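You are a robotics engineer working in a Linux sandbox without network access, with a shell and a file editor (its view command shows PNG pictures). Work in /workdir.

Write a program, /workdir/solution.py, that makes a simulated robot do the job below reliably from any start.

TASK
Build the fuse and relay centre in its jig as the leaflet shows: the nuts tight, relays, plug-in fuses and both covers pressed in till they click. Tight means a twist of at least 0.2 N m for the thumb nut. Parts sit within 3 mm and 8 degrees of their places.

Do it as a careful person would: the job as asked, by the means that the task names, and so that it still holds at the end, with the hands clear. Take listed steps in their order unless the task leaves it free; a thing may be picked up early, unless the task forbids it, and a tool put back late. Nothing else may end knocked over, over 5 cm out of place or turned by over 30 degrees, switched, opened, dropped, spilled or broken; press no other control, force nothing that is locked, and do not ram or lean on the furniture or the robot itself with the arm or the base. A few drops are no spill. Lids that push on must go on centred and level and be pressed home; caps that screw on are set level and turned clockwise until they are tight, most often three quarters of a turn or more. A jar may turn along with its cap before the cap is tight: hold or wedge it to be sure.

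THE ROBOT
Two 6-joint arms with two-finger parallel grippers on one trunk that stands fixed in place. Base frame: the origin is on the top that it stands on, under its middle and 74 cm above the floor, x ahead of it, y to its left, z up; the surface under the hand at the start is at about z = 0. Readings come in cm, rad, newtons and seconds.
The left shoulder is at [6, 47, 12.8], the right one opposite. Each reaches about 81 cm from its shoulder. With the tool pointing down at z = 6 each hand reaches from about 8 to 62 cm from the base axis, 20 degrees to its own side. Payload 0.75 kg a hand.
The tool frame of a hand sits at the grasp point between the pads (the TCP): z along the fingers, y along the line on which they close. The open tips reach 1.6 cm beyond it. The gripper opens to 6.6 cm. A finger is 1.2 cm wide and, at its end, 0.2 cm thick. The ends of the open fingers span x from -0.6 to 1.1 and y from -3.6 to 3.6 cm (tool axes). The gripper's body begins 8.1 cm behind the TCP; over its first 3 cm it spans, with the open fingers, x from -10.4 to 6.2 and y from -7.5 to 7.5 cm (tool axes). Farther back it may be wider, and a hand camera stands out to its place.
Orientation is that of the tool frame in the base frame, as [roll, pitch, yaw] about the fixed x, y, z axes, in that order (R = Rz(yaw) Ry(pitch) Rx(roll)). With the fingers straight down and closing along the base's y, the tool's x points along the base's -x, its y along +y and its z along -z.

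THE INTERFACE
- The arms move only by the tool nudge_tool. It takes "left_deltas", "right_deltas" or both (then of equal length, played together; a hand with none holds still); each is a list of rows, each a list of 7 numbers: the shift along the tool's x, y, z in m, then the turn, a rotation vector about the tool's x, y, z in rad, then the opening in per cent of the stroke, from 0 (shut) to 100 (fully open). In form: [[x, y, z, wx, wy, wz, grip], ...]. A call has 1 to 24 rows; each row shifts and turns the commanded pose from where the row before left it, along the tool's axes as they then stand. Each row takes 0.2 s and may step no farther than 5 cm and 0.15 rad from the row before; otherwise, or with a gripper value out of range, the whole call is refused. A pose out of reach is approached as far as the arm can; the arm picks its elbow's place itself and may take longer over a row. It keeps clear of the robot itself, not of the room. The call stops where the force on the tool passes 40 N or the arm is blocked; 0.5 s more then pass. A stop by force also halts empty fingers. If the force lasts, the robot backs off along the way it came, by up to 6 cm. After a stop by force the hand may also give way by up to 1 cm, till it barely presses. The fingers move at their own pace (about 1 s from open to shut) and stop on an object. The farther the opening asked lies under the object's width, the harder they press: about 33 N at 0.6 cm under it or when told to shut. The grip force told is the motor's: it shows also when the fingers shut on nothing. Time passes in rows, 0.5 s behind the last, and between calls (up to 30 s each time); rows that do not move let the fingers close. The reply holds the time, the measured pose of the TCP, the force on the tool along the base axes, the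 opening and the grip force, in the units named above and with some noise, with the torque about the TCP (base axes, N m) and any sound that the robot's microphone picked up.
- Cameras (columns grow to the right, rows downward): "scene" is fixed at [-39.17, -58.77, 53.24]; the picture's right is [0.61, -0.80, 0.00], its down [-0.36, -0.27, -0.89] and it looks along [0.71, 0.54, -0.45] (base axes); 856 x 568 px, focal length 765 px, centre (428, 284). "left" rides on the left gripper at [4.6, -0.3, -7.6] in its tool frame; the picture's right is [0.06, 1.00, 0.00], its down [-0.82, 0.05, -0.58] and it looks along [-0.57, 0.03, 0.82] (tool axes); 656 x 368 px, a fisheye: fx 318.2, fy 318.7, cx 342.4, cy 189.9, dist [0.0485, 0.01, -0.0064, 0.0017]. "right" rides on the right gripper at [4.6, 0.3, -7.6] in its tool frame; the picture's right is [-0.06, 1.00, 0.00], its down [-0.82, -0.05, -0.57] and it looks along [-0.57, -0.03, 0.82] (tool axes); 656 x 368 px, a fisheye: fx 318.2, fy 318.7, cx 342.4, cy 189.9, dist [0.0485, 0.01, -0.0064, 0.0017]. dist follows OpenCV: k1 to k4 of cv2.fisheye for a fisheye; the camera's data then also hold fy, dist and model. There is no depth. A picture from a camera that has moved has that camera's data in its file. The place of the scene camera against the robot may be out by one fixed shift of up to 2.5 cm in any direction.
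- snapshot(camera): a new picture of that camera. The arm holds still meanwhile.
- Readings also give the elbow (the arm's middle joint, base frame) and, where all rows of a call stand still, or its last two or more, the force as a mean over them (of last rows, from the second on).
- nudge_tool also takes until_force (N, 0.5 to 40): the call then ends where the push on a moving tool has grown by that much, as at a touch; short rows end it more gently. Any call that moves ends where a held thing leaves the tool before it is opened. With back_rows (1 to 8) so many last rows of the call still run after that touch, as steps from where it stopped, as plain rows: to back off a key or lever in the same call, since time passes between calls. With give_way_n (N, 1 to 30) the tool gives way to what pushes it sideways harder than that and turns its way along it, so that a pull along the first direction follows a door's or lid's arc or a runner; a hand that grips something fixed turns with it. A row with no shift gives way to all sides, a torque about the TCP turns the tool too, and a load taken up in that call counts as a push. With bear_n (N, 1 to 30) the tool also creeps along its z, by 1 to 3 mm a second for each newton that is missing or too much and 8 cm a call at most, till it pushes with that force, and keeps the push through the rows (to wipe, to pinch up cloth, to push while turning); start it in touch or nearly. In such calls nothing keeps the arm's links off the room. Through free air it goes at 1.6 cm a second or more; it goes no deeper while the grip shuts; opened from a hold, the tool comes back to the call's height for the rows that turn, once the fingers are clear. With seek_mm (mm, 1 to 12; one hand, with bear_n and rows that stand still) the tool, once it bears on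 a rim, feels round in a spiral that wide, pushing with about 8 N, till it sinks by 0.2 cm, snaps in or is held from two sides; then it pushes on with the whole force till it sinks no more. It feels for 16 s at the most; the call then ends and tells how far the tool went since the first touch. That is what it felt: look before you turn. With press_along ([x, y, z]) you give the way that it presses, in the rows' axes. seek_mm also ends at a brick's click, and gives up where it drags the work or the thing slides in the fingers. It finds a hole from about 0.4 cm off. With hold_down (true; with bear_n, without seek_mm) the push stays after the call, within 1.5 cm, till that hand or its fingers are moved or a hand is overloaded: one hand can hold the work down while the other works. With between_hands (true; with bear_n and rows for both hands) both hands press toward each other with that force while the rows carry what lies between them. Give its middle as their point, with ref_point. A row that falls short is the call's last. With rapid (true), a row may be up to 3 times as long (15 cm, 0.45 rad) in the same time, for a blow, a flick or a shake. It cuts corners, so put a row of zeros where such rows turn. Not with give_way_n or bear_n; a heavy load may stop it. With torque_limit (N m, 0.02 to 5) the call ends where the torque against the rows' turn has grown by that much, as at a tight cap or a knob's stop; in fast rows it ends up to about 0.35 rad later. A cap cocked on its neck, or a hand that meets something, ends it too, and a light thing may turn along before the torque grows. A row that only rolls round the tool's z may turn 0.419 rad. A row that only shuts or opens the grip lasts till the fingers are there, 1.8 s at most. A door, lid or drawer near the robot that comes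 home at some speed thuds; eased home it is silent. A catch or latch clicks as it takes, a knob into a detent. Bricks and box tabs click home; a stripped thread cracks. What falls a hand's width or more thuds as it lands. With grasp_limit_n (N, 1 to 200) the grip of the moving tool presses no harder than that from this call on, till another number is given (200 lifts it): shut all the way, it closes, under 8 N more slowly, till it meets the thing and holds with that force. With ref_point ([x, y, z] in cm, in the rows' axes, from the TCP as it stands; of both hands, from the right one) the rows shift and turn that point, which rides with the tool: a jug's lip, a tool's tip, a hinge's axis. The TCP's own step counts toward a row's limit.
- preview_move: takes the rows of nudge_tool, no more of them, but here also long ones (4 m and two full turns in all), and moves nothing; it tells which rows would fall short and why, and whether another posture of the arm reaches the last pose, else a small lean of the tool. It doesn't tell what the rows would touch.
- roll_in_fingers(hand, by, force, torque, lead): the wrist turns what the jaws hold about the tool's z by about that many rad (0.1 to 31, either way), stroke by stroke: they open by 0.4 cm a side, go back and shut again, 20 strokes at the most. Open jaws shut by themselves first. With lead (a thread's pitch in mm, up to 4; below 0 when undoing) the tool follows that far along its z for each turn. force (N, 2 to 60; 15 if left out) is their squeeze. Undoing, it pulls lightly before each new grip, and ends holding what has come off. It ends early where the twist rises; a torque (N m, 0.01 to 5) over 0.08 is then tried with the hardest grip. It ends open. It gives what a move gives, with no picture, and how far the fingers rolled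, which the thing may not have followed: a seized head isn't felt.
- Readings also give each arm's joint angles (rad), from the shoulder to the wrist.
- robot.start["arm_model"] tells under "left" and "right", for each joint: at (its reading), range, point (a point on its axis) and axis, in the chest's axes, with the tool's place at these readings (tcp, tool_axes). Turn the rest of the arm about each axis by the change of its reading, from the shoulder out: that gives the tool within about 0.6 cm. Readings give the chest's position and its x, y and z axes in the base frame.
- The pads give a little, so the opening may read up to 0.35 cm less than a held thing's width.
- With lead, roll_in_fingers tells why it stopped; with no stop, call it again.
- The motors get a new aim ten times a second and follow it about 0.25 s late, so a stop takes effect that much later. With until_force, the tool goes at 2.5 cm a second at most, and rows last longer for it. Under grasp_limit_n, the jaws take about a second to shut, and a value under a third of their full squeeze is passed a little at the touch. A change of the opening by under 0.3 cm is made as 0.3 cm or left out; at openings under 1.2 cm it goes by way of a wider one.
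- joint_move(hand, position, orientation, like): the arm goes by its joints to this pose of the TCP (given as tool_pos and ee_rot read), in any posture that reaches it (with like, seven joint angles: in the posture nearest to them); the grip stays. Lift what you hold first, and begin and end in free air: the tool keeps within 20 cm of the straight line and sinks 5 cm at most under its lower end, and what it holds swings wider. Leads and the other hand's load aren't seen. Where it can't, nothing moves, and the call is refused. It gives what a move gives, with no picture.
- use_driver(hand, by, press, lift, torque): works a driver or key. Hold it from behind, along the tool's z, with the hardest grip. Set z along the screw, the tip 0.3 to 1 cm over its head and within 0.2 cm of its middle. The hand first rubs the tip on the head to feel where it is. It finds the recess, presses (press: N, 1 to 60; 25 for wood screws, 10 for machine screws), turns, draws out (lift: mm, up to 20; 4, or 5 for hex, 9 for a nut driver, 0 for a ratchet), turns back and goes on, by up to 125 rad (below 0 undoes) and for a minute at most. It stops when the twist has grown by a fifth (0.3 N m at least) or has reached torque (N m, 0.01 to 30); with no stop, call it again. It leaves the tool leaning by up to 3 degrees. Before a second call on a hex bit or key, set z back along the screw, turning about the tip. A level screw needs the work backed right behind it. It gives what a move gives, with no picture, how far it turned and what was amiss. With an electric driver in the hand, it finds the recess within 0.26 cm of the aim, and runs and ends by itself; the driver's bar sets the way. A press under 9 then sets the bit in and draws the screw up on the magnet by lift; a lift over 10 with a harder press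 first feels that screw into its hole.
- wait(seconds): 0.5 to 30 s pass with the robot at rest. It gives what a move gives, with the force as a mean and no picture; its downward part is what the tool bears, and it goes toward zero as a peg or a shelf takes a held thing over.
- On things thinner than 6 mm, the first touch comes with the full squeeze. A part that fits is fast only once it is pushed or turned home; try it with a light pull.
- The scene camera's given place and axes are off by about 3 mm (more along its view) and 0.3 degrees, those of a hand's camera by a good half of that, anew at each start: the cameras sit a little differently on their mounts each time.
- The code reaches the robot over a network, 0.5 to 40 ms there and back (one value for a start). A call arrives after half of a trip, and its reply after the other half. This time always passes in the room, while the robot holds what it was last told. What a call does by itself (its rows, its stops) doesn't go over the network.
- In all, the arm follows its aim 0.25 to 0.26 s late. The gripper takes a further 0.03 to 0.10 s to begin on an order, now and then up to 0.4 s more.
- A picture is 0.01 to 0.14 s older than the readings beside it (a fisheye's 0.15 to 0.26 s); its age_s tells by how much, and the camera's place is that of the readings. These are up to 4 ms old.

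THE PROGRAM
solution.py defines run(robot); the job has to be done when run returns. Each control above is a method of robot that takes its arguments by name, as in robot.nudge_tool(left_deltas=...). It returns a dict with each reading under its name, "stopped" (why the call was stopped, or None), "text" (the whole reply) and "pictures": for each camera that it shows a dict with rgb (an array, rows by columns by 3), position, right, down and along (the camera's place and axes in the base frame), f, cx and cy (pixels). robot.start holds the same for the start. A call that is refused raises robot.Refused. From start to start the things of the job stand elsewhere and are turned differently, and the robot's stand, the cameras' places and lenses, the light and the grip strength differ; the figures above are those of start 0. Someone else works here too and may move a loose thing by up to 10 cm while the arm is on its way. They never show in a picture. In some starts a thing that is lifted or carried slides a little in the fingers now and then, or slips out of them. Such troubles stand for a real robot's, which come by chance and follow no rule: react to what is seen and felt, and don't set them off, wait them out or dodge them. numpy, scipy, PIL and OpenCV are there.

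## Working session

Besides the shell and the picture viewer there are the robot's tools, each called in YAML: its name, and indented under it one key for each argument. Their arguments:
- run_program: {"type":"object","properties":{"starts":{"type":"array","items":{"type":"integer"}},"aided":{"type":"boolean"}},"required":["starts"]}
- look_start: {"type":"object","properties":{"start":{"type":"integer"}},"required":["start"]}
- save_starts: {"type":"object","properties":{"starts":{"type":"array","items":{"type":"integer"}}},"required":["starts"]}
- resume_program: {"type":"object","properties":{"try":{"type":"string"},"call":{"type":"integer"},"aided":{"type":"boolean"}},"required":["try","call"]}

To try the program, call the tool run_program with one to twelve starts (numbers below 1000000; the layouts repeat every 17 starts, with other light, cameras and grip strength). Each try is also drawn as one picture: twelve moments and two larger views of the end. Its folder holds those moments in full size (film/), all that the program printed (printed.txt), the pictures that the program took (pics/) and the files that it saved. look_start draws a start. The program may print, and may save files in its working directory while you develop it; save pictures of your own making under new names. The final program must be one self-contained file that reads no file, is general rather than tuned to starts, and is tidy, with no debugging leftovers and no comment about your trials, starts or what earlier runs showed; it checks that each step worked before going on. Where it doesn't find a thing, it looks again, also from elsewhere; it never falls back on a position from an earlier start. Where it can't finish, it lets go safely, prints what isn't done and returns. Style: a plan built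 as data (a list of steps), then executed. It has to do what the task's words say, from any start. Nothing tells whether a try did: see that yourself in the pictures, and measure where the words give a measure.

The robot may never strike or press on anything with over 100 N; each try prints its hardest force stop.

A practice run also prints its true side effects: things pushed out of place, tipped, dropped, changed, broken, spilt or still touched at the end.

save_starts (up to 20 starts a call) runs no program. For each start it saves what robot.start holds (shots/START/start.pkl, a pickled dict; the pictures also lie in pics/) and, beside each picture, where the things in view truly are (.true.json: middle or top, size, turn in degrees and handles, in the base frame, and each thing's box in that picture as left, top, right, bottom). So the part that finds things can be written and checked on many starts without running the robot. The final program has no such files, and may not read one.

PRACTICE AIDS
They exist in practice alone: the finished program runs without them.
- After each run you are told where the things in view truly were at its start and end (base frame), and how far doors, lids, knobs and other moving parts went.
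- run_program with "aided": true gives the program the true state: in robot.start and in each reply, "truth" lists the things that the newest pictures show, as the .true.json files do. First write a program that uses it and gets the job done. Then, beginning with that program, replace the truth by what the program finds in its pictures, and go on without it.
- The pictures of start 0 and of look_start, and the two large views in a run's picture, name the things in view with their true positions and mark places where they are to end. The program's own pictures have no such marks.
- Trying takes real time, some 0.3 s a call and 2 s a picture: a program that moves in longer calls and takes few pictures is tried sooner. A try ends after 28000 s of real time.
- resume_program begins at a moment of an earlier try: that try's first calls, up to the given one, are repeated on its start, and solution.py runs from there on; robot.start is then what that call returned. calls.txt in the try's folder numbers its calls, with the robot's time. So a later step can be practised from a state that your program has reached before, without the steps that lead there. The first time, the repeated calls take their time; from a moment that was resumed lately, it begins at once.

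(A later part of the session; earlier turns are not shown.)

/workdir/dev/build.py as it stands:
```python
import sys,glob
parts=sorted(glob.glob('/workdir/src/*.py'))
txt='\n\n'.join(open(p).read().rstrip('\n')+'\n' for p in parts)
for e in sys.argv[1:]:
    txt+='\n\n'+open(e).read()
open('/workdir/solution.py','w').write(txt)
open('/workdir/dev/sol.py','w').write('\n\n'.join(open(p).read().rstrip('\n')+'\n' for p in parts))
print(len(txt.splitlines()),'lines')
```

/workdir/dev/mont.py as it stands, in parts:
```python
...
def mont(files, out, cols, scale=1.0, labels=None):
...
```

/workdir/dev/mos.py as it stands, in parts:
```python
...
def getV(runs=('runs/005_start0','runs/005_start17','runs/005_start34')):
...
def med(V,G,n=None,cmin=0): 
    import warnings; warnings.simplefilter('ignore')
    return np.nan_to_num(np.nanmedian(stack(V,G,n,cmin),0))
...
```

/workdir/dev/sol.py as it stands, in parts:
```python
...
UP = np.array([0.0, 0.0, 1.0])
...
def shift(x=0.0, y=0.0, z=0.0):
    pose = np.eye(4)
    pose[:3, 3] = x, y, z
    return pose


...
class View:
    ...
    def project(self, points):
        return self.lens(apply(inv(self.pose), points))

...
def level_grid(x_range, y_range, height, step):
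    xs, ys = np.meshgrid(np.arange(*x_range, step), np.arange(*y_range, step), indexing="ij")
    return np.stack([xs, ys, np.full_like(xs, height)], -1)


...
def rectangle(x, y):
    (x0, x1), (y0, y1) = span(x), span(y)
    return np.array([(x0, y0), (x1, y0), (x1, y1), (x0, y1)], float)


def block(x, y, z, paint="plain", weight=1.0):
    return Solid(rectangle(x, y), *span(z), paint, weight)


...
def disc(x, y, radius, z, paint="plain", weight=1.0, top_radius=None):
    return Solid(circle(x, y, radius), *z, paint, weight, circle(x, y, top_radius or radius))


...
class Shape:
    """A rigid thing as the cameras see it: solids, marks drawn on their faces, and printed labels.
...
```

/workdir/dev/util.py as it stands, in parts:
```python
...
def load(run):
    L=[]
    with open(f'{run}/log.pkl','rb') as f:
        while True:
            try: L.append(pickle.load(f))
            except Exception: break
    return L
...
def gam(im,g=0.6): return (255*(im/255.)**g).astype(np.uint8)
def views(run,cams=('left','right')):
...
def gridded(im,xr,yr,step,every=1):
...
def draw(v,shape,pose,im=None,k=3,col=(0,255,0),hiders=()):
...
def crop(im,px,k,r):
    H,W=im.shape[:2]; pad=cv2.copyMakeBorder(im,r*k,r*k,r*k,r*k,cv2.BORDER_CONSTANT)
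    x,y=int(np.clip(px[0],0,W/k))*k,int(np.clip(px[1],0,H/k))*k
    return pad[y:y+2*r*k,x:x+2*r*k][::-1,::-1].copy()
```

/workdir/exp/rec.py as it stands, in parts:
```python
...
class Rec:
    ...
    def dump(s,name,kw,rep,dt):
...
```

```bash
cd /workdir; cat dev/mos.py dev/ba.py dev/ba0.py dev/armfit.py exp/collect2.py; ls tmp | head -80
```

```text
import sys; sys.path.insert(0,'dev')
from util import *; from sol import *
P,tm,free=pickle.load(open('data/ba0.pkl','rb'))
S=0.96
def getV(runs=('runs/005_start0','runs/005_start17','runs/005_start34')):
    V=[]
    for run in runs:
        for v in views(run):
            C,q,cov=P[(run,v.n)]
            if q<0.95 or cov<0.5: continue
            C=C.copy(); C[:3,3]=(C[:3,3]-[-0.22,0,3])*S+[0,0,3.6]; v.pose=C; v.free=free[(run,v.hand)]
            top=sample(v.image,v.project(level_grid((-4,4),(-2.7,-1.5),3.6,0.2))); 
            v.image=v.image*(60/np.median(top)); V.append(v)
    return V
def stack(V,G,n=None,cmin=0.0):
    out=[]
    for v in V:
        px=v.project(G); w=(sample(v.free,px)>0.99)&v.inside(px)
        if n is not None:
            d=unit(v.pose[:3,3]-G); w&=(d@n>cmin)
        im=sample(v.image,px); im[~w]=np.nan; out.append(im)
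    return np.array(out)
def med(V,G,n=None,cmin=0): 
    import warnings; warnings.simplefilter('ignore')
    return np.nan_to_num(np.nanmedian(stack(V,G,n,cmin),0))
if __name__=='__main__':
    V=getV(); print(len(V))
    import warnings; warnings.simplefilter('ignore')
    def sweep(name,xr,yr,zs):
        e=[]
        for z in zs:
            s=stack(V,level_grid(xr,yr,z,0.05),UP,0.6).mean(-1); m=np.nanmedian(s,0); e.append(np.nanmean(np.minimum(abs(s-m),40)))
        print(name,zs[np.argmin(e)].round(2),np.round(e,1))
    sweep('150A',(2,3.4),(7.3,9.7),np.arange(2.8,4.2,.1)); sweep('100A',(-3.4,-2),(7.3,9.7),np.arange(2.8,4.2,.1))
    sweep('studtop',(2.1,3.1),(5.4,6.6),np.arange(4.5,6.8,.1))
    sweep('blue',(-7,-5),(-13.5,-10),np.arange(1.2,3.2,.1))
    ims=[gridded(gam(np.clip(med(V,level_grid((-8.5,8.5),(-17,17),z,0.04),UP,0.6),0,255)[:,:,::-1],.75),(-8.5,8.5),(-17,17),0.04) for z in (3.6,2.0,0.6)]
    cv2.imwrite('tmp/a.png',np.vstack(ims))
import sys; sys.path.insert(0,'/workdir/dev')
from util import *; from sol import *
from scipy.spatial import cKDTree
def ba(build,P,items,fixed=(),rounds=5,prior=0.15,first=(6,4,2.5,2),minscore=0.3,verbose=True,each=None):
    """items: dicts view, pose(prior), frame, spread, hiders, [args]; P dict of params"""
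    keys=[k for k in P if k not in fixed]; P=dict(P); P0=dict(P)
    for rnd in range(rounds):
        H=np.eye(len(keys))/prior**2; g=np.array([P0[k]-P[k] for k in keys])/prior**2; cache={}; sc=[]
        for it in items:
            a=it.get('args',())
            if a not in cache:
                S=build(P,*a); D=[]
                for k in keys:
                    for e in (1e-4,-1e-4):
                        S2=build({**P,k:P[k]+e},*a)
                        if len(S2.points)==len(S.points): break
                    D.append((np.vstack([S2.points,S2.labels[:,:3]])-np.vstack([S.points,S.labels[:,:3]]))/e)
                cache[a]=(S,np.array(D),cKDTree(np.vstack([S.points,S.labels[:,:3]])))
            S,D,tree=cache[a]; v=it['view']; hid=it.get('hiders',())
            f=fit_shape([v],S,it['pose'],it['frame'],it['spread'],first if rnd==0 else (3,2),hid,start=it.get('fit')); it['fit']=f.pose; it['f']=f; it['S']=S; sc.append(f.score)
            if f.score<minscore: continue
            tr=[trace_edges(v,S,f.pose,4 if rnd<2 else 2.5,hid),trace_labels(v,S,f.pose,hid)]
            pts,ac,off,w,cl=(np.concatenate(p) for p in zip(*tr)); idx=tree.query(apply(inv(f.pose),pts))[1]
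            px=v.project(pts); sl=np.stack([((v.project(pts+0.01*ax)-px)*ac).sum(1)/0.01 for ax in np.eye(3)],1)
            F=it['frame']; sf=sl@F[:3,:3]; Jp=np.hstack([sf,np.cross(apply(inv(F),pts),sf)])
            Jm=np.einsum('knc,nc->nk',D[:,idx],sl@f.pose[:3,:3]); t=w*cl/(1+(off/(2 if rnd<2 else 1.2))**2)
            St=np.diag(1/np.square(it['spread'])); gone=to_twist(inv(F)@f.pose@inv(it['pose'])@F)
            A=Jp.T@(Jp*t[:,None])+St; B=Jp.T@(Jm*t[:,None]); bp=Jp.T@(t*off)-St@gone
            H+=Jm.T@(Jm*t[:,None])-B.T@np.linalg.solve(A,B); g+=Jm.T@(t*off)-B.T@np.linalg.solve(A,bp)
        d=np.linalg.solve(H,g)
        for k,x in zip(keys,d): P[k]+=x*(1.0)
        if verbose: print(rnd,'score',np.round(np.percentile(sc,[10,50,90]),2),'maxstep',abs(d).max().round(3),flush=True)
    print({k:round(float(v),2) for k,v in P.items()})
    return P
# direct multi-view alignment on the socket plate -> poses in a box frame
import sys; sys.path.insert(0,'dev')
from util import *; from sol import *
from scipy.optimize import least_squares
ALL=[]
for run in ('runs/005_start0','runs/005_start17','runs/005_start34','runs/005_start4'):
    V=views(run)
    for h in('left','right'):
        W=[v for v in V if v.hand==h]
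        S=np.array([v.image.mean(2)/np.median(v.image) for v in W]); S=np.array([cv2.GaussianBlur(v.image.mean(2),(0,0),1) for v in W])
        mx=np.percentile(S,92,axis=0); m=(mx<0.45*np.percentile(S,90)).astype(np.uint8)
        sd=S.std(0)/S.mean(0)
        m=(cv2.GaussianBlur(S.std(0),(0,0),1)<7).astype(np.uint8)
        m=cv2.morphologyEx(m,cv2.MORPH_OPEN,np.ones((7,7)))
        m=cv2.dilate(m,np.ones((9,9)))
        for v in W: v.free=(1-m).astype(np.float32); v.gray=v.image.mean(2)
        cv2.imwrite(f'tmp/mask_{run[-2:]}_{h}.png',m*255)
    ALL+=V
B0=shift(31.1,2.4,0)@rot_z(2*DEG)
ST=0.05; XR=(-5.0,5.0); YR=(-13.6,3.6); G=level_grid(XR,YR,3.0,ST)
def feat(v,C,G=G):
    px=v.lens(apply(inv(C),G)); g=sample(v.gray,px); w=(sample(v.free,px)>0.99)&v.inside(px)
    if w.sum()<100: return g*0,w
    return np.log(g/np.median(g[w])+0.25).astype(np.float32),w
ref=[v for v in ALL if v.run.endswith('17') and v.n==27][0]
ref.C=inv(B0)@ref.pose@np.eye(4); ref.C=shift(-0.3,0,0)@ref.C
tm,tw=feat(ref,ref.C); tm=tm*tw
def coarse(v,tm):
    best=None; st=0.15
    t=cv2.resize(tm,None,fx=ST/st,fy=ST/st,interpolation=cv2.INTER_AREA); t=cv2.GaussianBlur(t,(0,0),1); t-=cv2.GaussianBlur(t,(0,0),5)
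    for a in np.arange(-21,22,3):
        B=shift(31,2.4 if not v.run.endswith('t4') else -3,0)@rot_z(a*DEG); C=inv(B)@v.read_pose
        GG=level_grid((XR[0]-6,XR[1]+6),(YR[0]-9,YR[1]+9),3,st); px=v.lens(apply(inv(C),GG))
        w=((sample(v.free,px)>0.99)&v.inside(px)).astype(np.float32)
        g=np.log(sample(cv2.GaussianBlur(v.gray,(0,0),1),px)+8); bl=lambda x,s:cv2.GaussianBlur(x*w,(0,0),s)/(cv2.GaussianBlur(w,(0,0),s)+1e-3)
        f=np.clip((bl(g,1)-bl(g,5))*w,-.6,.6).astype(np.float32)
        r=cv2.matchTemplate(f,t,cv2.TM_CCORR_NORMED); i,j=np.unravel_index(r.argmax(),r.shape)
        if best is None or r[i,j]>best[0]: best=(r[i,j],shift(-(i*st-6),-(j*st-9),0)@C)
    return best
def refine(v,tm,blurs):
    for b in blurs:
        k=max(1,int(b/1.5)); t=cv2.GaussianBlur(tm,(0,0),b)
        for it in range(6):
            f,w=feat(v,v.C); wf=w.astype(np.float32)
            fb=cv2.GaussianBlur(f*wf,(0,0),b)/(cv2.GaussianBlur(wf,(0,0),b)+1e-4); w=cv2.GaussianBlur(wf,(0,0),b)>0.95
            w[:3]=w[-3:]=False; w[:,:3]=w[:,-3:]=False
            if w.sum()<3000: return 0
            gx,gy=np.gradient((fb+t)/2,ST); P=G[w][::k]; d=P-v.C[:3,3]
            g=np.stack([gx[w][::k],gy[w][::k]],1); g3=np.c_[g,-(g*d[:,:2]).sum(1)/d[:,2]]
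            Q=(P-[0,-5,3])/10
            J=np.c_[g3,np.cross(P-[0,-5,3],g3),t[w][::k],np.ones(len(P)),Q[:,:2]]; r=(fb-t)[w][::k]
            wt=np.ones(len(r))
            for _ in range(3):
                x=np.linalg.solve(J.T@(J*wt[:,None])+np.diag([1,1,1,100,100,100,1,1,1,1])*.3,J.T@(r*wt)); e=r-J@x; wt=1/(1+(e/0.15)**2)
            v.C=shift(0,-5,3)@from_twist(x[:6])@shift(0,5,-3)@v.C
    v.cover=w.mean()
    return np.corrcoef(fb[w],t[w])[0,1]
for rnd in range(3):
    for v in ALL:
        if rnd==0 or v.q<0.75:
            _,v.C=coarse(v,tm); v.q=refine(v,tm,(8,4,2))
        else: v.q=refine(v,tm,(2,1))
    good=[v for v in ALL if v.q>0.75]
    F=[feat(v,v.C) for v in good]; ws=[w*(10/norm(v.C[:3,3]-[0,-5,3]))**2 for (f,w),v in zip(F,good)]
    tm=(sum(f*w for (f,_),w in zip(F,ws))/sum(ws)).astype(np.float32)
    print(rnd,len(good),np.median([v.q for v in good]),flush=True)
pickle.dump(({(v.run,v.n):(v.C,v.q,getattr(v,'cover',0)) for v in ALL},tm,{(v.run,v.hand):v.free for v in ALL}),open('data/ba0.pkl','wb'))
im=np.clip((tm+1)*100,0,255).astype(np.uint8); cv2.imwrite('tmp/a.png',gridded(cv2.cvtColor(cv2.resize(im,None,fx=3,fy=3),cv2.COLOR_GRAY2BGR),XR,YR,ST/3))
import sys; sys.path.insert(0,'dev')
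from util import *; from sol import *
from scipy.optimize import least_squares
P,tm,_=pickle.load(open('data/ba0.pkl','rb'))
D={}
for run in ('runs/005_start0','runs/005_start17','runs/005_start34','runs/005_start4'):
    st=load(run)[0][3]; K={h:Kinematics(st['arm_model'][h],np.array(st['chest position'])) for h in('left','right')}
    D[run]=[]
    for v in views(run):
        C,q,cov=P[(run,v.n)]
        if q<0.93 or cov<0.35: continue
        h=v.hand; r=v.rep; T=make_pose(Rotation.from_euler('xyz',r[h+'_ee_rot']).as_matrix(),r[h+'_tool_pos'])
        qq=K[h].inverse(T,K[h].from_reading(r[h+'_joint angles']))
        D[run].append(dict(h=h,C=C,T=T,X=inv(T)@v.read_pose,q=qq,K=K[h],n=v.n,cov=cov))
def grav(K,q):
    F=K.frames(q); ax=[f[:3,k] for f,k in zip(F,(2,1,1,2,1,2))]
    ms=[(1,(F[1][:3,3]+F[2][:3,3])/2,0.8),(2,(F[2][:3,3]+F[3][:3,3])/2,0.75),(5,apply(F[5],[-1.0,0,9]),0.9)]
    return np.array([sum(ax[j]@np.cross(p-F[j][:3,3],[0,0,-9.81*m])/100 for l,p,m in ms if l>=j) for j in range(6)])
for run in D:
    for d in D[run]: d['g']=grav(d['K'],d['q'])
pickle.dump(D,open('data/armD.pkl','wb'))
def fit(run,terms,show=False):
    def unpack(x):
        i=5; out={}
        for h in('left','right'):
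            out[h]={}
            for t in terms: out[h][t]=x[i:i+6]; i+=6
        return out
    def res(x,raw=False):
        B=shift(31+x[0],x[1],x[2])@rot_z(x[3])@from_twist([0,0,0,0,0,0]); s=1+x[4]; u=unpack(x); R=[]
        for d in D[run]:
            p=u[d['h']]; q=d['q'].copy()
            if 'off' in p: q=q+p['off']
            if 'comp' in p: q=q+p['comp']*d['g']
            if 'back' in p: q=q+p['back']*np.tanh(d['g']/np.array([1,.3,.3,.05,.05,.02]))
            if 'sin' in p: q=q+p['sin']*np.sin(d['q'])+p['cos']*np.cos(d['q'])
            T=d['K'].forward(q)
            if 'tool' in p: T=T@from_twist(p['tool']*[10,10,10,1,1,1])
            C=d['C'].copy(); C[:3,3]=(C[:3,3]-[0,0,3])*s+[0,0,3]
            Tt=B@C@inv(d['X']); e=to_twist(inv(T)@Tt); R.append(e*[1,1,1,15,15,15])
        R=np.array(R)
        return R if raw else np.r_[R.ravel(),x[5:]*1.0]
    x0=np.zeros(5+12*len(terms)); x0[1]=2
    o=least_squares(res,x0,loss='soft_l1',f_scale=0.2); R=res(o.x,True)
    print(run[-7:],terms,len(R),'med|e| mm',(np.median(abs(R[:,:3]),0)*14.8).round(1),'deg',(np.median(abs(R[:,3:]),0)*1.48/15/DEG).round(2),'box',o.x[:5])
    if show:
        for h,p in unpack(o.x).items():
            for t,v in p.items(): print('    ',h,t,(v/DEG).round(2) if t!='tool' else np.r_[v[:3]*10,v[3:]/DEG].round(2))
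if __name__=='__main__':
  for run in D:
    fit(run,['tool'],True); fit(run,['off']); fit(run,['tool','off'],True); fit(run,['tool','off','comp','back'],True)
def run(robot):
    robot=Rec(robot,True)
    st=robot.start; chest=np.array(st['chest position'])
    K={h:Kinematics(st['arm_model'][h],chest) for h in('left','right')}
    def go(h,T):
        q=K[h].inverse(T)
        if q is None or K[h].margin(q)<0.1: print('no ik',h,T[:3,3]); return None
        try: return robot.joint_move(hand=h,position=T[:3,3].tolist(),orientation=Rotation.from_matrix(T[:3,:3]).as_euler('xyz').tolist(),like=K[h].to_reading(q))
        except robot.Refused as e: print('refused',h,T[:3,3]); return None
    def snap(h,tag):
        robot.wait(seconds=0.5); robot.snapshot(camera=h); robot.note('tag',tag=tag); print(robot.n,h,tag)
    def aim(look,d,yaw,tilt):
        T=tool_down([0,0,0],yaw*DEG,tilt*DEG)
        cam=apply(T,[4.6,0,-7.6]); al=T[:3,:3]@unit([-.33,0,.94])
        T[:3,3]=np.array(look)-al*d-cam; return T
    park={'left':tool_down([25,50,20],0),'right':tool_down([25,-50,20],0)}
    for h in('left','right'): go(h,park[h])
    for h in ('left','right'):
        sg=1 if h=='left' else -1
        go(h,tool_down([14,sg*22,8],0,-20*DEG))
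        for g in (100,75,50,30,15,0,100):
            robot.nudge_tool(**{h+'_deltas':[[0,0,0,0,0,0,g]]}); snap(h,f'grip{g}')
        go(h,park[h])
    # gripper seen by the other hand
    go('left',tool_down([30,26,20],-90*DEG,50*DEG))
    for yaw in (0,90,180-20):
        go('right',tool_down([30,-2,16],yaw*DEG)); snap('left',f'gripper{yaw}')
    go('left',park['left']); go('right',park['right'])
    things=[('left',[37.4,42.6,2]),('left',[18.1,18.9,.7]),('left',[33.9,48.7,1]),('left',[31,14,4.5]),('left',[55,38,3]),('right',[17.6,-14.7,1.3]),('right',[20.9,-5.7,.8]),('right',[15.9,-5.3,.5]),('right',[56,-33,3])]
    for h,p in things:
        base=heading(np.array(p)-K[h].shoulder)/DEG
        big=p[0]>50
        for dy,tilt,d in ((0,-20,14),(70,15,15),(-70,15,15),(0,35,17),(140,10,15)):
            T=aim(p,d+(7 if big else 0),base+dy,tilt)
            if p[2]>4: T=raised(T,1.5)
            pts=apply(T,[[6.5,0,-8],[0,0,2]])
            T=raised(T,max(0,(7.5 if p[2]>4 or big else 5.5)-pts[:,2].min()))
            if T[0,3]<12 and abs(T[1,3])<20: continue
            if go(h,raised(T,4)) and go(h,T):
                snap(h,f'{p} {dy} {tilt}'); go(h,raised(T,6))
        go(h,park[h])
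a.png
b.png
c.png
d.png
f.py
mask_17_left.png
mask_17_right.png
mask_34_left.png
mask_34_right.png
mask_t0_left.png
mask_t0_right.png
mask_t4_left.png
mask_t4_right.png
ps.log
```

View /workdir/start0/pics/000_scene.png

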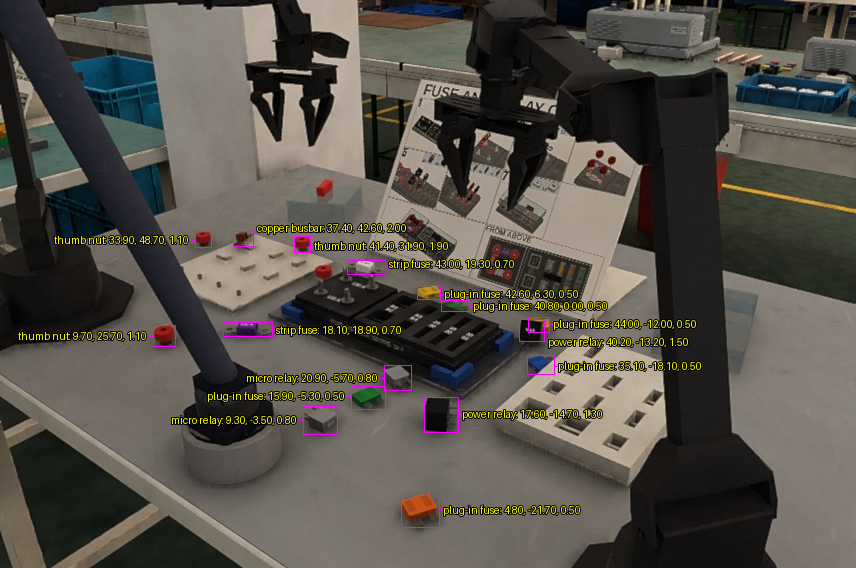

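```bash
cd /workdir; cat > tmp/f.py <<'E'
import sys; sys.path.insert(0,'dev')
from util import *; from sol import *
V=views('runs/006_start17')
print([(v.n,v.hand[0]) for v in V])
for t in V[20].truth: print(t)
E
python3 tmp/f.py; cat dev/mont.py; ls runs/004_start0 runs/004_start0/* | head -40
```

```text
[(6, 'l'), (9, 'l'), (12, 'l'), (15, 'l'), (18, 'l'), (21, 'l'), (24, 'l'), (29, 'r'), (32, 'r'), (35, 'r'), (38, 'r'), (41, 'r'), (44, 'r'), (47, 'r'), (52, 'l'), (55, 'l'), (58, 'l'), (64, 'l'), (69, 'l'), (74, 'l'), (79, 'l'), (84, 'l'), (90, 'l'), (95, 'l'), (100, 'l'), (105, 'l'), (110, 'l'), (116, 'l'), (121, 'l'), (126, 'l'), (131, 'l'), (136, 'l'), (142, 'l'), (147, 'l'), (152, 'l'), (157, 'l'), (162, 'l'), (168, 'l'), (173, 'l'), (178, 'l'), (184, 'r'), (189, 'r'), (194, 'r'), (199, 'r'), (204, 'r'), (210, 'r'), (215, 'r'), (220, 'r'), (225, 'r'), (230, 'r'), (236, 'r'), (241, 'r'), (246, 'r'), (251, 'r'), (256, 'r'), (262, 'r'), (267, 'r'), (272, 'r')]
{'name': 'copper busbar', 'centre': [37.4, 42.6, 2.0], 'size': [2.0, 7.2, 1.4], 'yaw': -53.0, 'tilt': 17, 'foot_top_z': [0.5, 3.5]}
{'name': 'strip fuse', 'centre': [18.1, 18.9, 0.7], 'size': [6.9, 1.8, 1.4], 'yaw': -57.0, 'tilt': 0, 'foot_top_z': [0.0, 1.4]}
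{'name': 'strip fuse', 'centre': [43.0, 19.3, 0.7], 'size': [6.9, 1.8, 1.4], 'yaw': 100.0, 'tilt': 0, 'foot_top_z': [0.0, 1.4]}
{'name': 'power relay', 'centre': [40.2, -13.2, 1.5], 'size': [2.6, 2.8, 3.6], 'yaw': 21.0, 'tilt': 62, 'foot_top_z': [-0.5, 3.5]}
{'name': 'power relay', 'centre': [17.6, -14.7, 1.3], 'size': [2.6, 2.8, 3.6], 'yaw': -61.0, 'tilt': 90, 'foot_top_z': [0.0, 2.6]}
{'name': 'micro relay', 'centre': [20.9, -5.7, 0.8], 'size': [1.5, 2.2, 3.5], 'yaw': -111.0, 'tilt': 90, 'foot_top_z': [0.0, 1.5]}
{'name': 'micro relay', 'centre': [9.3, -3.5, 0.8], 'size': [1.5, 2.2, 3.5], 'yaw': 91.0, 'tilt': 90, 'foot_top_z': [0.0, 1.5]}
{'name': 'plug-in fuse', 'centre': [44.0, -12.0, 0.5], 'size': [0.9, 2.9, 3.4], 'yaw': 33.0, 'tilt': 90, 'foot_top_z': [0.0, 0.9]}
{'name': 'plug-in fuse', 'centre': [42.6, 6.3, 0.5], 'size': [0.9, 2.9, 3.4], 'yaw': 58.0, 'tilt': 90, 'foot_top_z': [0.0, 0.9]}
{'name': 'plug-in fuse', 'centre': [40.8, 0.0, 0.5], 'size': [0.9, 2.9, 3.4], 'yaw': -20.0, 'tilt': 90, 'foot_top_z': [0.0, 0.9]}
{'name': 'plug-in fuse', 'centre': [15.9, -5.3, 0.5], 'size': [0.9, 2.9, 3.4], 'yaw': -105.0, 'tilt': 90, 'foot_top_z': [0.0, 0.9]}
{'name': 'plug-in fuse', 'centre': [4.8, -21.7, 0.5], 'size': [0.9, 2.9, 3.4], 'yaw': -119.0, 'tilt': 90, 'foot_top_z': [0.0, 0.9]}
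{'name': 'plug-in fuse', 'centre': [35.1, -18.1, 0.5], 'size': [0.9, 2.9, 3.4], 'yaw': -27.0, 'tilt': 90, 'foot_top_z': [0.0, 0.9]}
{'name': 'thumb nut', 'centre': [41.4, 31.9, 1.9], 'size': [2.6, 2.6, 2.1], 'yaw': 162.0, 'tilt': 0, 'foot_top_z': [0.8, 2.9]}
{'name': 'thumb nut', 'centre': [33.9, 48.7, 1.1], 'size': [2.6, 2.6, 2.1], 'yaw': -123.0, 'tilt': 0, 'foot_top_z': [0.0, 2.1]}
{'name': 'thumb nut', 'centre': [9.7, 25.7, 1.1], 'size': [2.6, 2.6, 2.1], 'yaw': -129.0, 'tilt': 0, 'foot_top_z': [0.0, 2.1]}
import sys, cv2, numpy as np
def mont(files, out, cols, scale=1.0, labels=None):
    ims=[cv2.imread(f) if isinstance(f,str) else f for f in files]
    ims=[cv2.resize(i,None,fx=scale,fy=scale,interpolation=cv2.INTER_AREA if scale<1 else cv2.INTER_CUBIC) for i in ims]
    h=max(i.shape[0] for i in ims); w=max(i.shape[1] for i in ims)
    rows=(len(ims)+cols-1)//cols
    M=np.zeros((rows*h,cols*w,3),np.uint8)
    for k,i in enumerate(ims):
        i=i.copy()
        if labels: cv2.putText(i,str(labels[k]),(5,18),0,0.55,(0,255,255),2)
        M[k//cols*h:k//cols*h+i.shape[0],k%cols*w:k%cols*w+i.shape[1]]=i
    cv2.imwrite(out,M)
if __name__=='__main__':
    mont(sys.argv[4:],sys.argv[1],int(sys.argv[2]),float(sys.argv[3]),[f.split('/')[-3]+'/'+f.split('/')[-1][:-4] for f in sys.argv[4:]])
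runs/004_start0/calls.txt
runs/004_start0/film.png
runs/004_start0/log.pkl
runs/004_start0/printed.txt
runs/004_start0/solution.py

runs/004_start0:
calls.txt
film.png
log.pkl
printed.txt
solution.py
```

```bash
cd /workdir; cat > tmp/f.py <<'E'
import sys; sys.path.insert(0,'dev')
from util import *; from sol import *
V={v.n:v for v in views('runs/006_start17')}
th={64:[37.4,42.6,2],90:[18.1,18.9,.7],116:[33.9,48.7,1],142:[31,14,4.5],184:[17.6,-14.7,1.3],210:[20.9,-5.7,.8],236:[15.9,-5.3,.5]}
ims=[];lab=[]
for n0,p in th.items():
    for n in range(n0,n0+21,5):
        v=V[n]; im=cv2.resize(gam(v.rgb[:,:,::-1].copy(),0.7),None,fx=1,fy=1)
        ims.append(crop(im,v.project(np.array(p,float)),1,95)); lab.append(n)
mont(ims,'tmp/a.png',7,1.2,lab)
E
python3 tmp/f.py
```

```text
(no output)
```

View /workdir/tmp/a.png

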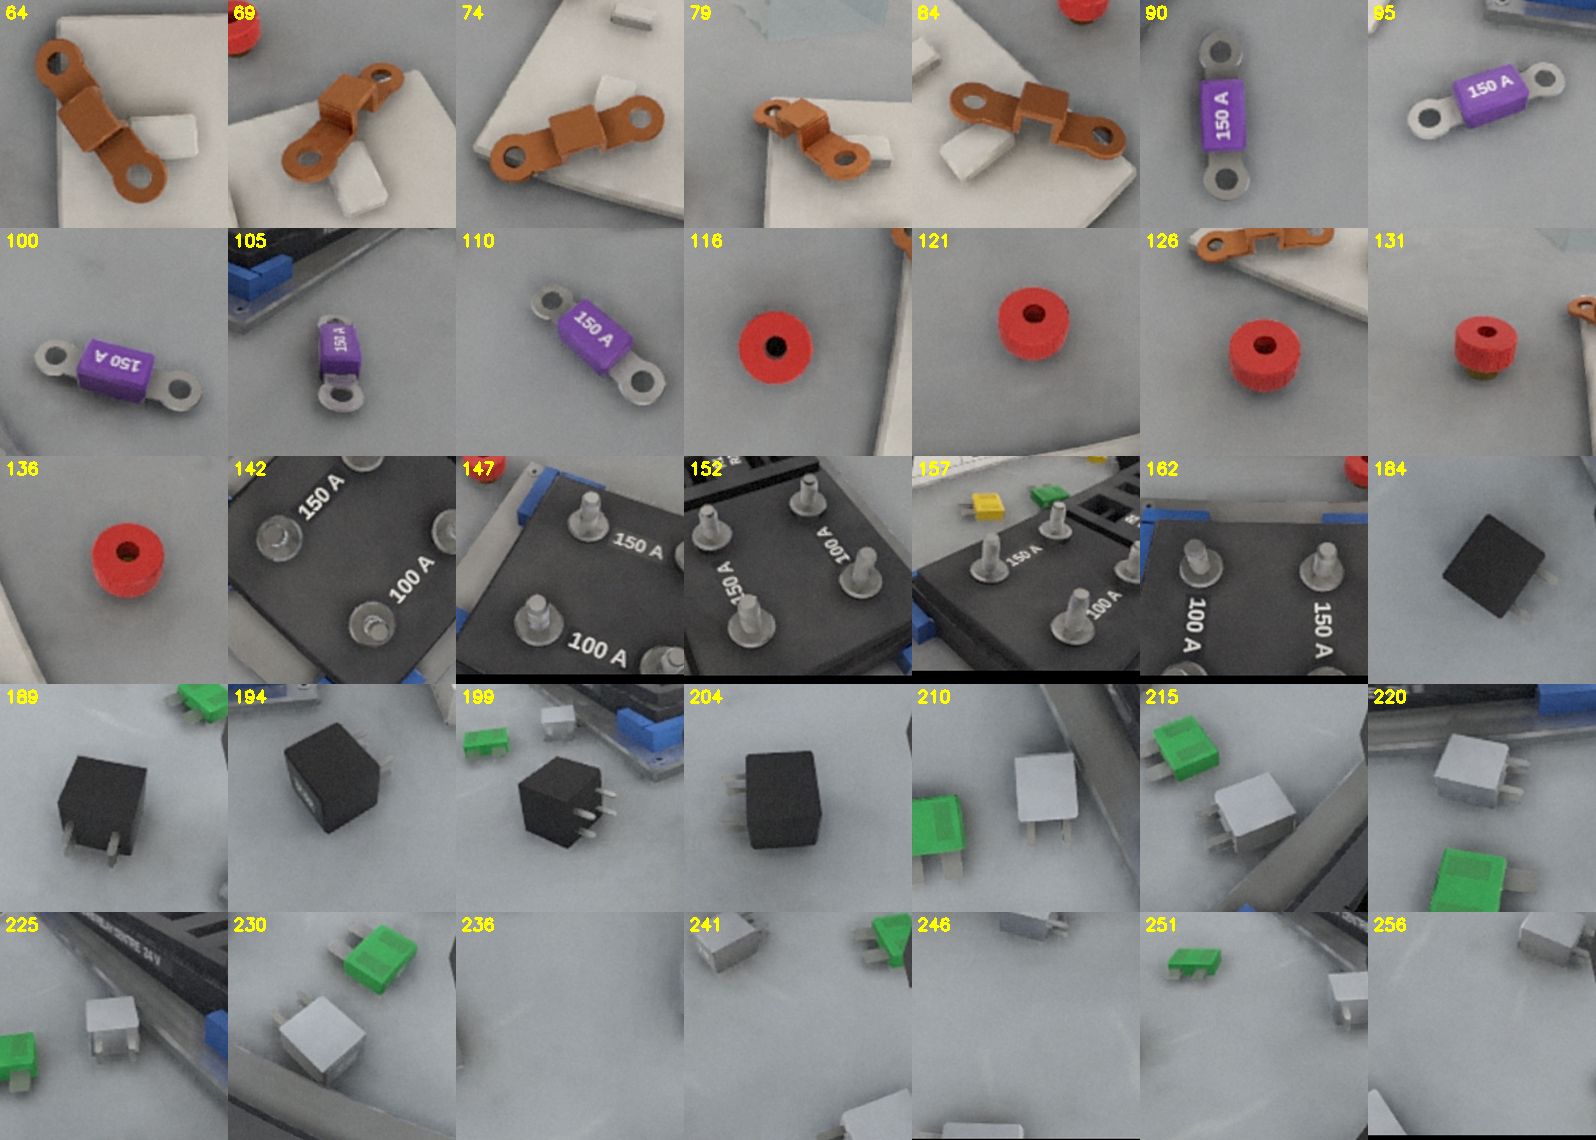

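```bash
cd /workdir; python3 dev/build.py; cat > tmp/f.py <<'E'
import sys; sys.path.insert(0,'dev')
from mos import *
V=getV(); print(len(V))
a=gridded(gam(np.clip(med(V,level_grid((-8.5,8.5),(-17,17),3.6,0.025),UP,0.6),0,255)[:,:,::-1],.75),(-8.5,8.5),(-17,17),0.025)
ims=[cv2.resize(gam(v.rgb[::-1,::-1,::-1].copy(),0.7),None,fx=680/656,fy=680/656) for v in (V[3],V[14],V[30],V[50])]
cv2.imwrite('tmp/a.png',np.vstack([a,np.hstack(ims[:2]),np.hstack(ims[2:])]))
import json,glob
for k in range(17):
    T={}
    for f in glob.glob(f'shots/{k}/pics/*.true.json'):
        for t in json.load(open(f)):
            T[(t['name'],tuple(t['centre']))]=t
    print(k,[(t['name'][:7],t['tilt'],t['foot_top_z']) for t in T.values() if (t['tilt'] not in(0,90)) or ('relay' in t['name'] or 'plug' in t['name']) and (t['tilt']==0 or abs(t['foot_top_z'][1]-t['foot_top_z'][0]-t['size'][0])>0.11) or t['tilt']==90 and ('nut' in t['name'] or 'strip' in t['name'] or 'bus' in t['name'])],min(t['foot_top_z'][0] for t in T.values() if t['tilt'] in (0,90)))
E
python3 tmp/f.py
```

```text
514 linesbash:  1945 Killed                     python3 tmp/f.py
```

View /workdir/tmp/a.png

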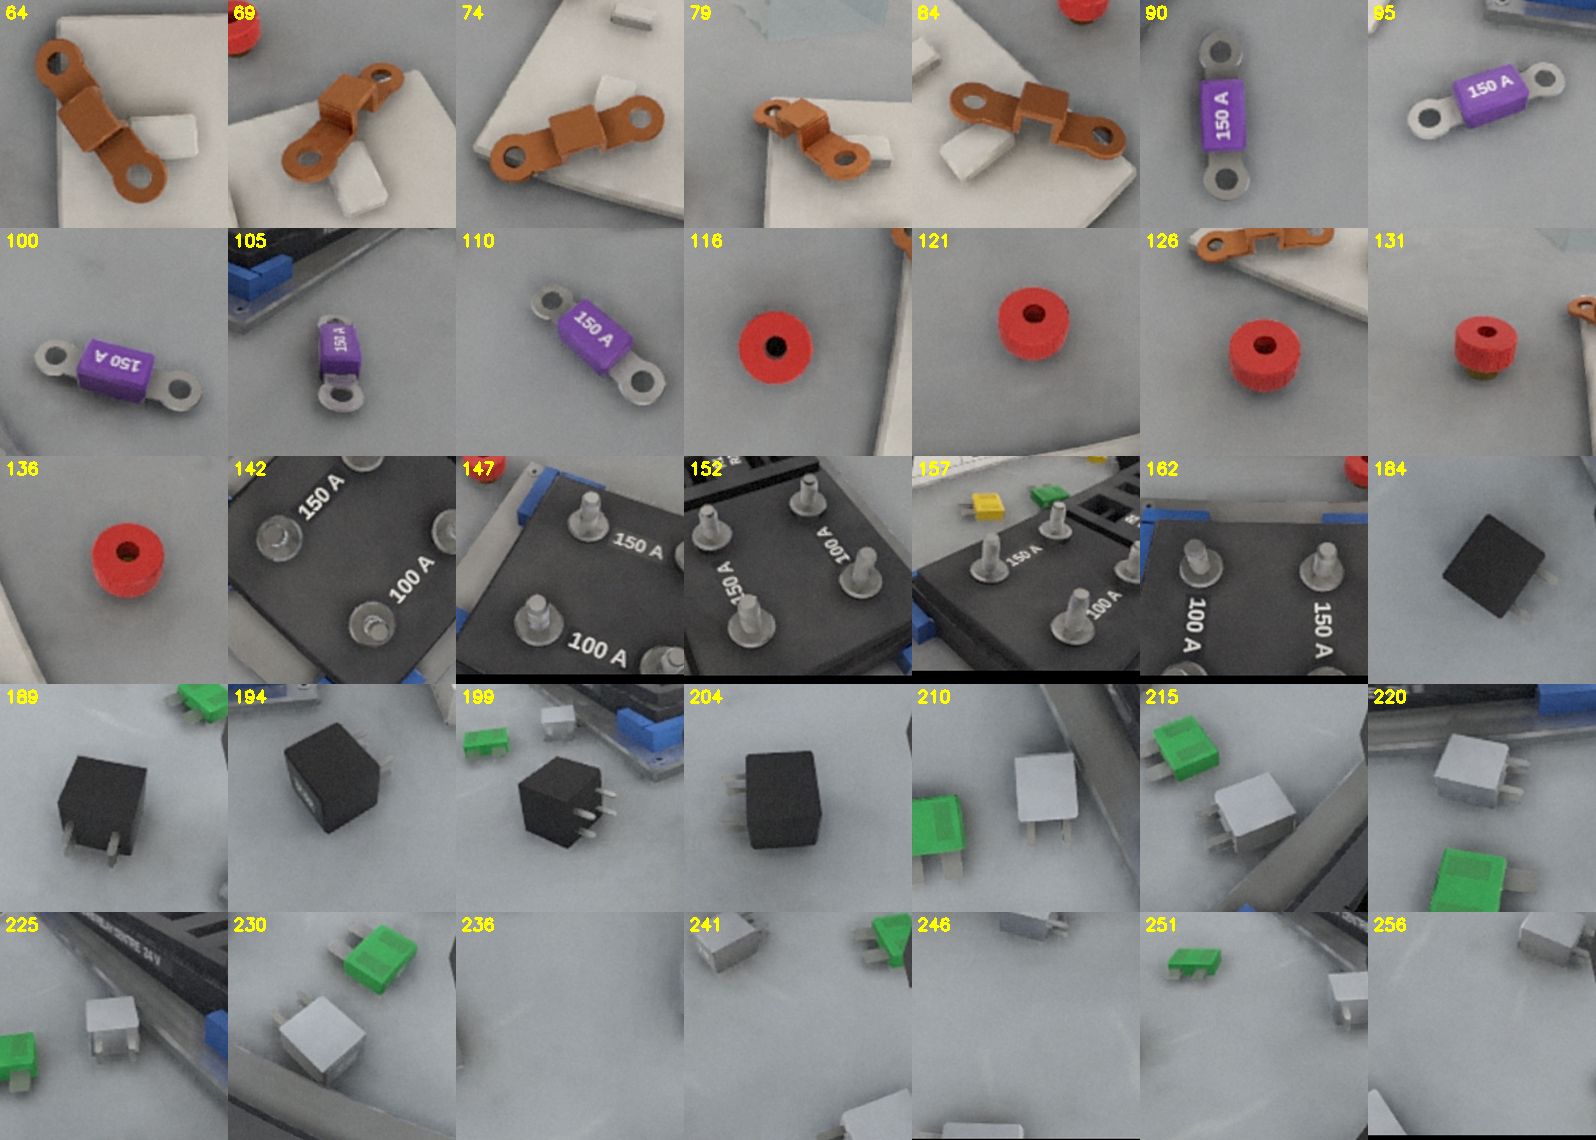

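```bash
cd /workdir; sed -i 's/V=getV(); print/V=getV(("runs\/005_start17",)); print/; s/V\[3\],V\[14\],V\[30\],V\[50\]/V[3],V[10],V[16],V[25]/; s/0\.025/0.03/g; s/680\/656/567\/656/g' tmp/f.py; sed -i "s/np.vstack(\[a,np.hstack(ims\[:2\]),np.hstack(ims\[2:\])\])/np.vstack([a[:,:1134],np.hstack(ims[:2])[:,:1134],np.hstack(ims[2:])[:,:1134]])/" tmp/f.py; python3 tmp/f.py && echo ok
```

```text
34Traceback (most recent call last):
  File "/workdir/tmp/f.py", line 12, in <module>
    T[(t['name'],tuple(t['centre']))]=t
       ~^^^^^^^^
TypeError: string indices must be integers, not 'str'
```

```bash
cd /workdir; head -c 600 shots/0/pics/000_scene.true.json; cat > tmp/f.py <<'E'
import json,glob
for k in range(17):
    T={}
    for f in glob.glob(f'shots/{k}/pics/*.true.json'):
        J=json.load(open(f)); J=[v for v in J.values() if isinstance(v,list) and v and isinstance(v[0],dict)][0]
        for t in J:
            if 'centre' in t: T[(t['name'],tuple(t['centre']))]=t
    print(k,[(t['name'][:7],t['tilt'],t['foot_top_z']) for t in T.values() if (t['tilt'] not in(0,90)) or ('relay' in t['name'] or 'plug' in t['name']) and (t['tilt']==0 or abs(t['foot_top_z'][1]-t['foot_top_z'][0]-t['size'][0])>0.11) or t['tilt']==90 and ('nut' in t['name'] or 'strip' in t['name'] or 'bus' in t['name'])],min(t['foot_top_z'][0] for t in T.values() if t['tilt'] in (0,90)))
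E
python3 tmp/f.py
```

```text
{"time_s": 0.0, "things": [{"name": "copper busbar", "centre": [37.4, 42.6, 2.0], "size": [2.0, 7.2, 1.4], "yaw": -53.0, "tilt": 17, "foot_top_z": [0.5, 3.5], "box": [233, 231, 253, 246]}, {"name": "strip fuse", "centre": [18.1, 18.9, 0.7], "size": [6.9, 1.8, 1.4], "yaw": -57.0, "tilt": 0, "foot_top_z": [0.0, 1.4], "box": [223, 322, 272, 336]}, {"name": "strip fuse", "centre": [43.0, 19.3, 0.7], "size": [6.9, 1.8, 1.4], "yaw": 100.0, "tilt": 0, "foot_top_z": [0.0, 1.4], "box": [347, 260, 385, 274]}, {"name": "power relay", "centre": [40.2, -13.2, 1.5], "size": [2.6, 2.8, 3.6], "yaw": 21.0, "ti0 [('copper ', 17, [0.5, 3.5]), ('power r', 62, [-0.5, 3.5])] 0.0
1 [('copper ', 10, [-0.1, 2.7]), ('power r', 112, [0.0, 3.7]), ('micro r', 65, [-0.4, 2.5]), ('plug-in', 90, [0.0, 2.0]), ('thumb n', 61, [-0.9, 3.3])] 0.0
2 [('power r', 102, [0.0, 3.6]), ('plug-in', 9, [-0.1, 3.4]), ('thumb n', 61, [-0.7, 3.0])] 0.0
3 [('strip f', 6, [-0.2, 1.9]), ('thumb n', 61, [-0.9, 3.3])] 0.0
4 [] 0.0
5 [('strip f', 8, [0.5, 2.9]), ('plug-in', 103, [0.0, 2.0])] 0.0
6 [('copper ', 9, [-0.1, 2.4]), ('strip f', 7, [0.6, 2.7]), ('strip f', 31, [0.0, 2.1]), ('plug-in', 88, [0.0, 1.9]), ('plug-in', 97, [0.0, 2.0])] 0.0
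7 [('copper ', 17, [0.1, 3.5]), ('power r', 94, [0.0, 3.6])] 0.0
8 [] 0.0
9 [('strip f', 6, [0.6, 2.7]), ('power r', 90, [0.0, 3.3]), ('micro r', 98, [0.0, 2.0]), ('plug-in', 100, [0.0, 1.5])] 0.0
10 [] 0.0
11 [('strip f', 6, [-0.2, 1.9]), ('power r', 66, [-0.5, 3.4]), ('power r', 91, [0.0, 2.6]), ('plug-in', 99, [0.0, 1.4])] 0.0
12 [('strip f', 24, [-0.2, 2.3]), ('thumb n', 90, [-0.3, 2.8])] -0.3
13 [('strip f', 93, [0.0, 1.8]), ('power r', 2, [0.9, 4.6]), ('plug-in', 98, [0.0, 1.4])] 0.0
14 [] 0.0
15 [('plug-in', 85, [-0.1, 1.9]), ('thumb n', 90, [-0.3, 2.8])] -0.3
16 [] 0.0
```

View /workdir/tmp/a.png

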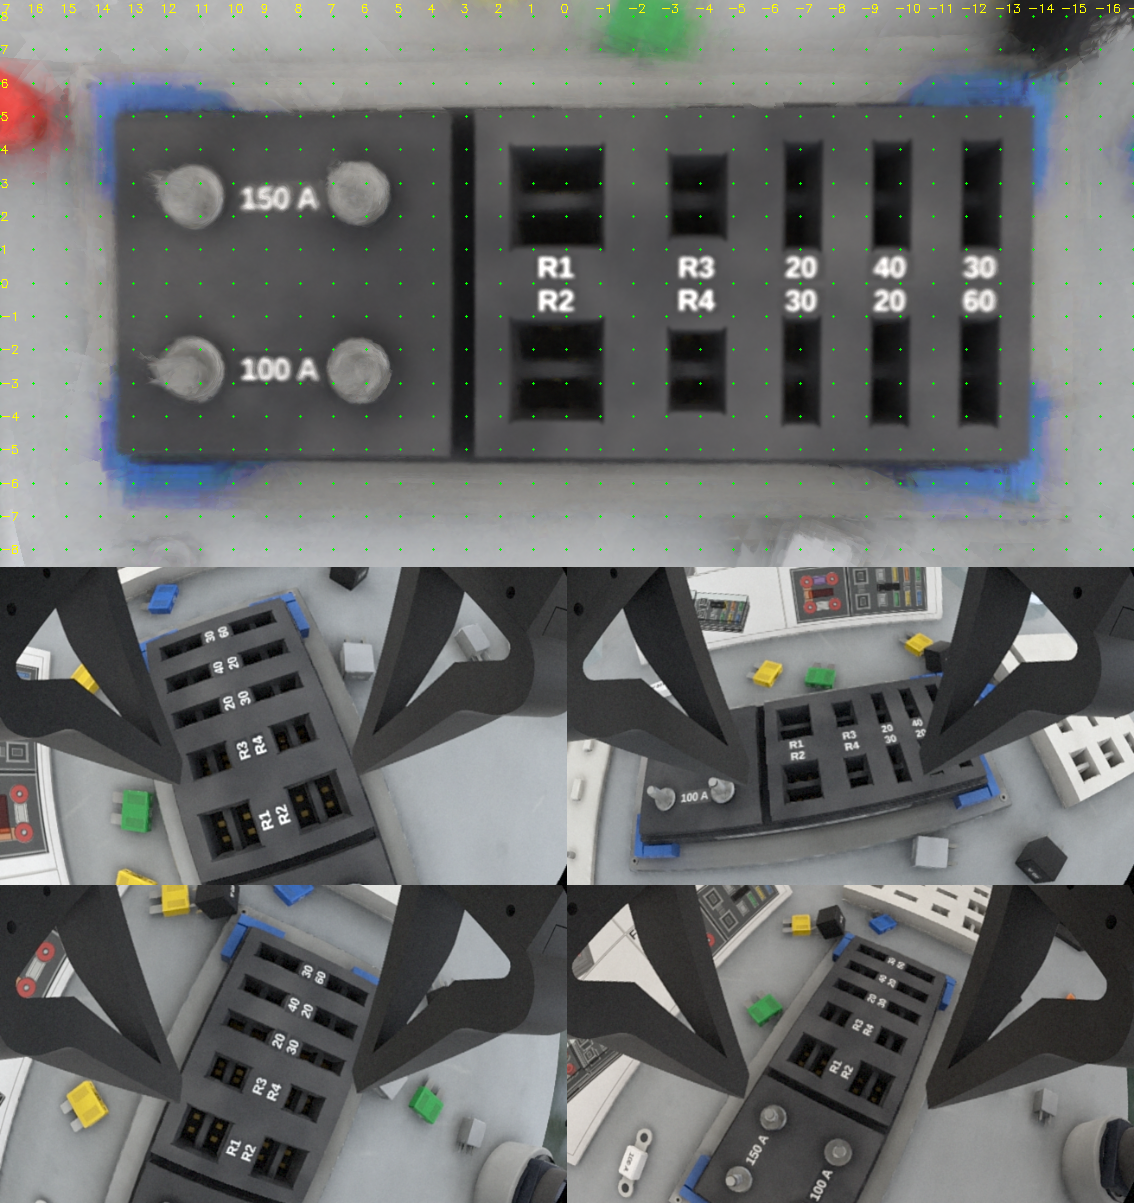

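```bash
cd /workdir; cat > dev/babox.py <<'E'
import sys; sys.path.insert(0,'dev')
from mos import *; from ba import ba
V=getV(('runs/005_start0','runs/005_start17'))
for v in V: v.free=(v.free>0.5).astype(np.uint8); v.grey=v.image.mean(2); v.pose=shift(0,0.175,0)@v.pose
P=dict(top=3.6,hx=5.25,ye=13.78,g0=2.92,g1=3.52,row=2.6,s0=6.32,pitch=5.1,wr=0.9,wh=0.15,sh=1.9,sr=0.4,tr=0.32,
 c0=.47,c1=-3.72,c2=-6.87,c3=-9.57,c4=-12.25,prow=2.6,w0=2.74,l0=2.98,w1=1.71,l1=2.43,w2=1.09,l2=3.12,lx=.5,lz=0.0,ax=2.6,ay=8.8,
 bx=5.8,by=14.3,bz=2.4,kx0=5.9,kx1=6.8,ky0=14.4,ky1=15.4,kz=2.0,klx=2.9,kly=11.4,jx=8,jy=16.5,jz=0.6)
def build(p):
    class A: pass
    a=A(); a.__dict__=p; t=a.top
    S=[block(2*a.hx,(a.g1,a.ye),(a.bz,t)),block(2*a.hx,(-a.ye,a.g0),(a.bz,t)),block(2*a.bx,2*a.by,(a.jz,a.bz),'dark',.5),block(2*a.jx,2*a.jy,(0,a.jz),'plain',.3)]
    M=[];L=[]
    for s in(1,-1):
        for y in(a.s0,a.s0+a.pitch):
            S+=[disc(s*a.row,y,a.wr,(t,t+a.wh),'bright',2),disc(s*a.row,y,a.sr,(t+a.wh,t+a.sh-.15),'bright',1),disc(s*a.row,y,a.sr,(t+a.sh-.15,t+a.sh),'bright',1,a.tr)]
        for y,w,l in((a.c0,a.w0,a.l0),(a.c1,a.w1,a.l1),(a.c2,a.w2,a.l2),(a.c3,a.w2,a.l2),(a.c4,a.w2,a.l2)):
            M.append((rectangle(l,w)+(s*a.prow,y),t,'dark',1)); L.append((s*a.lx,y,t+a.lz,.31,.5))
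        L.append((s*a.ax,a.ay,t+a.lz,.35,1.15))
        for u in(1,-1):
            S+=[block((s*a.kx0,s*a.kx1),(u*a.kly,u*a.ky1),(a.jz,a.kz),'blue'),block((s*a.klx,s*a.kx0),(u*a.ky0,u*a.ky1),(a.jz,a.kz),'blue')]
    return Shape(S,M,L,0.4)
items=[dict(view=v,pose=np.eye(4),frame=shift(0,0,3.6),spread=[.3,.3,.3,.03,.03,.03]) for v in V]
if __name__=='__main__':
    P=ba(build,P,items,fixed=('top','pitch'),rounds=5,first=(4,2.5,2))
    pickle.dump(P,open('data/boxP.pkl','wb'))
    ims=[draw(it['view'],it['S'],it['fit'],k=2)[::-1,::-1][200:,200:1100] for it in (items[44],items[3],items[59],items[25])]
    mont(ims,'tmp/a.png',2)
E
time python3 dev/babox.py
```

```text
Traceback (most recent call last):
  File "/workdir/dev/babox.py", line 24, in <module>
    P=ba(build,P,items,fixed=('top','pitch'),rounds=5,first=(4,2.5,2))
  File "/workdir/dev/ba.py", line 17, in ba
    D.append((np.vstack([S2.points,S2.labels[:,:3]])-np.vstack([S.points,S.labels[:,:3]]))/e)
              ~~~~~~~~~~~~~~~~~~~~~~~~~~~~~~~~~~~~~~^~~~~~~~~~~~~~~~~~~~~~~~~~~~~~~~~~~~~
ValueError: operands could not be broadcast together with shapes (3100,3) (3064,3) 

real	0m2.716s
user	0m2.608s
sys	0m0.308s
```

```bash
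cd /workdir; sed -i 's/return Shape(S,M,L,0.4)/return Shape(S,M,L,0.4037)/' dev/babox.py; time python3 dev/babox.py
```

```text
0 score [0.57 0.61 0.66] maxstep 0.159
1 score [0.66 0.71 0.76] maxstep 0.142
2 score [0.68 0.73 0.79] maxstep 0.088
3 score [0.68 0.75 0.79] maxstep 0.075
4 score [0.69 0.75 0.8 ] maxstep 0.048
{'top': 3.6, 'hx': 5.2, 'ye': 13.75, 'g0': 2.67, 'g1': 3.43, 'row': 2.62, 's0': 6.11, 'pitch': 5.1, 'wr': 0.92, 'wh': 0.41, 'sh': 2.02, 'sr': 0.41, 'tr': 0.39, 'c0': 0.24, 'c1': -3.97, 'c2': -7.08, 'c3': -9.68, 'c4': -12.28, 'prow': 2.61, 'w0': 2.83, 'l0': 3.03, 'w1': 1.73, 'l1': 2.44, 'w2': 1.13, 'l2': 3.14, 'lx': 0.49, 'lz': -0.02, 'ax': 2.6, 'ay': 8.72, 'bx': 5.63, 'by': 14.25, 'bz': 2.6, 'kx0': 5.84, 'kx1': 6.65, 'ky0': 14.42, 'ky1': 15.24, 'kz': 2.12, 'klx': 3.01, 'kly': 11.51, 'jx': 7.71, 'jy': 16.08, 'jz': 0.75}
real	0m21.714s
user	0m38.484s
sys	0m0.299s
```

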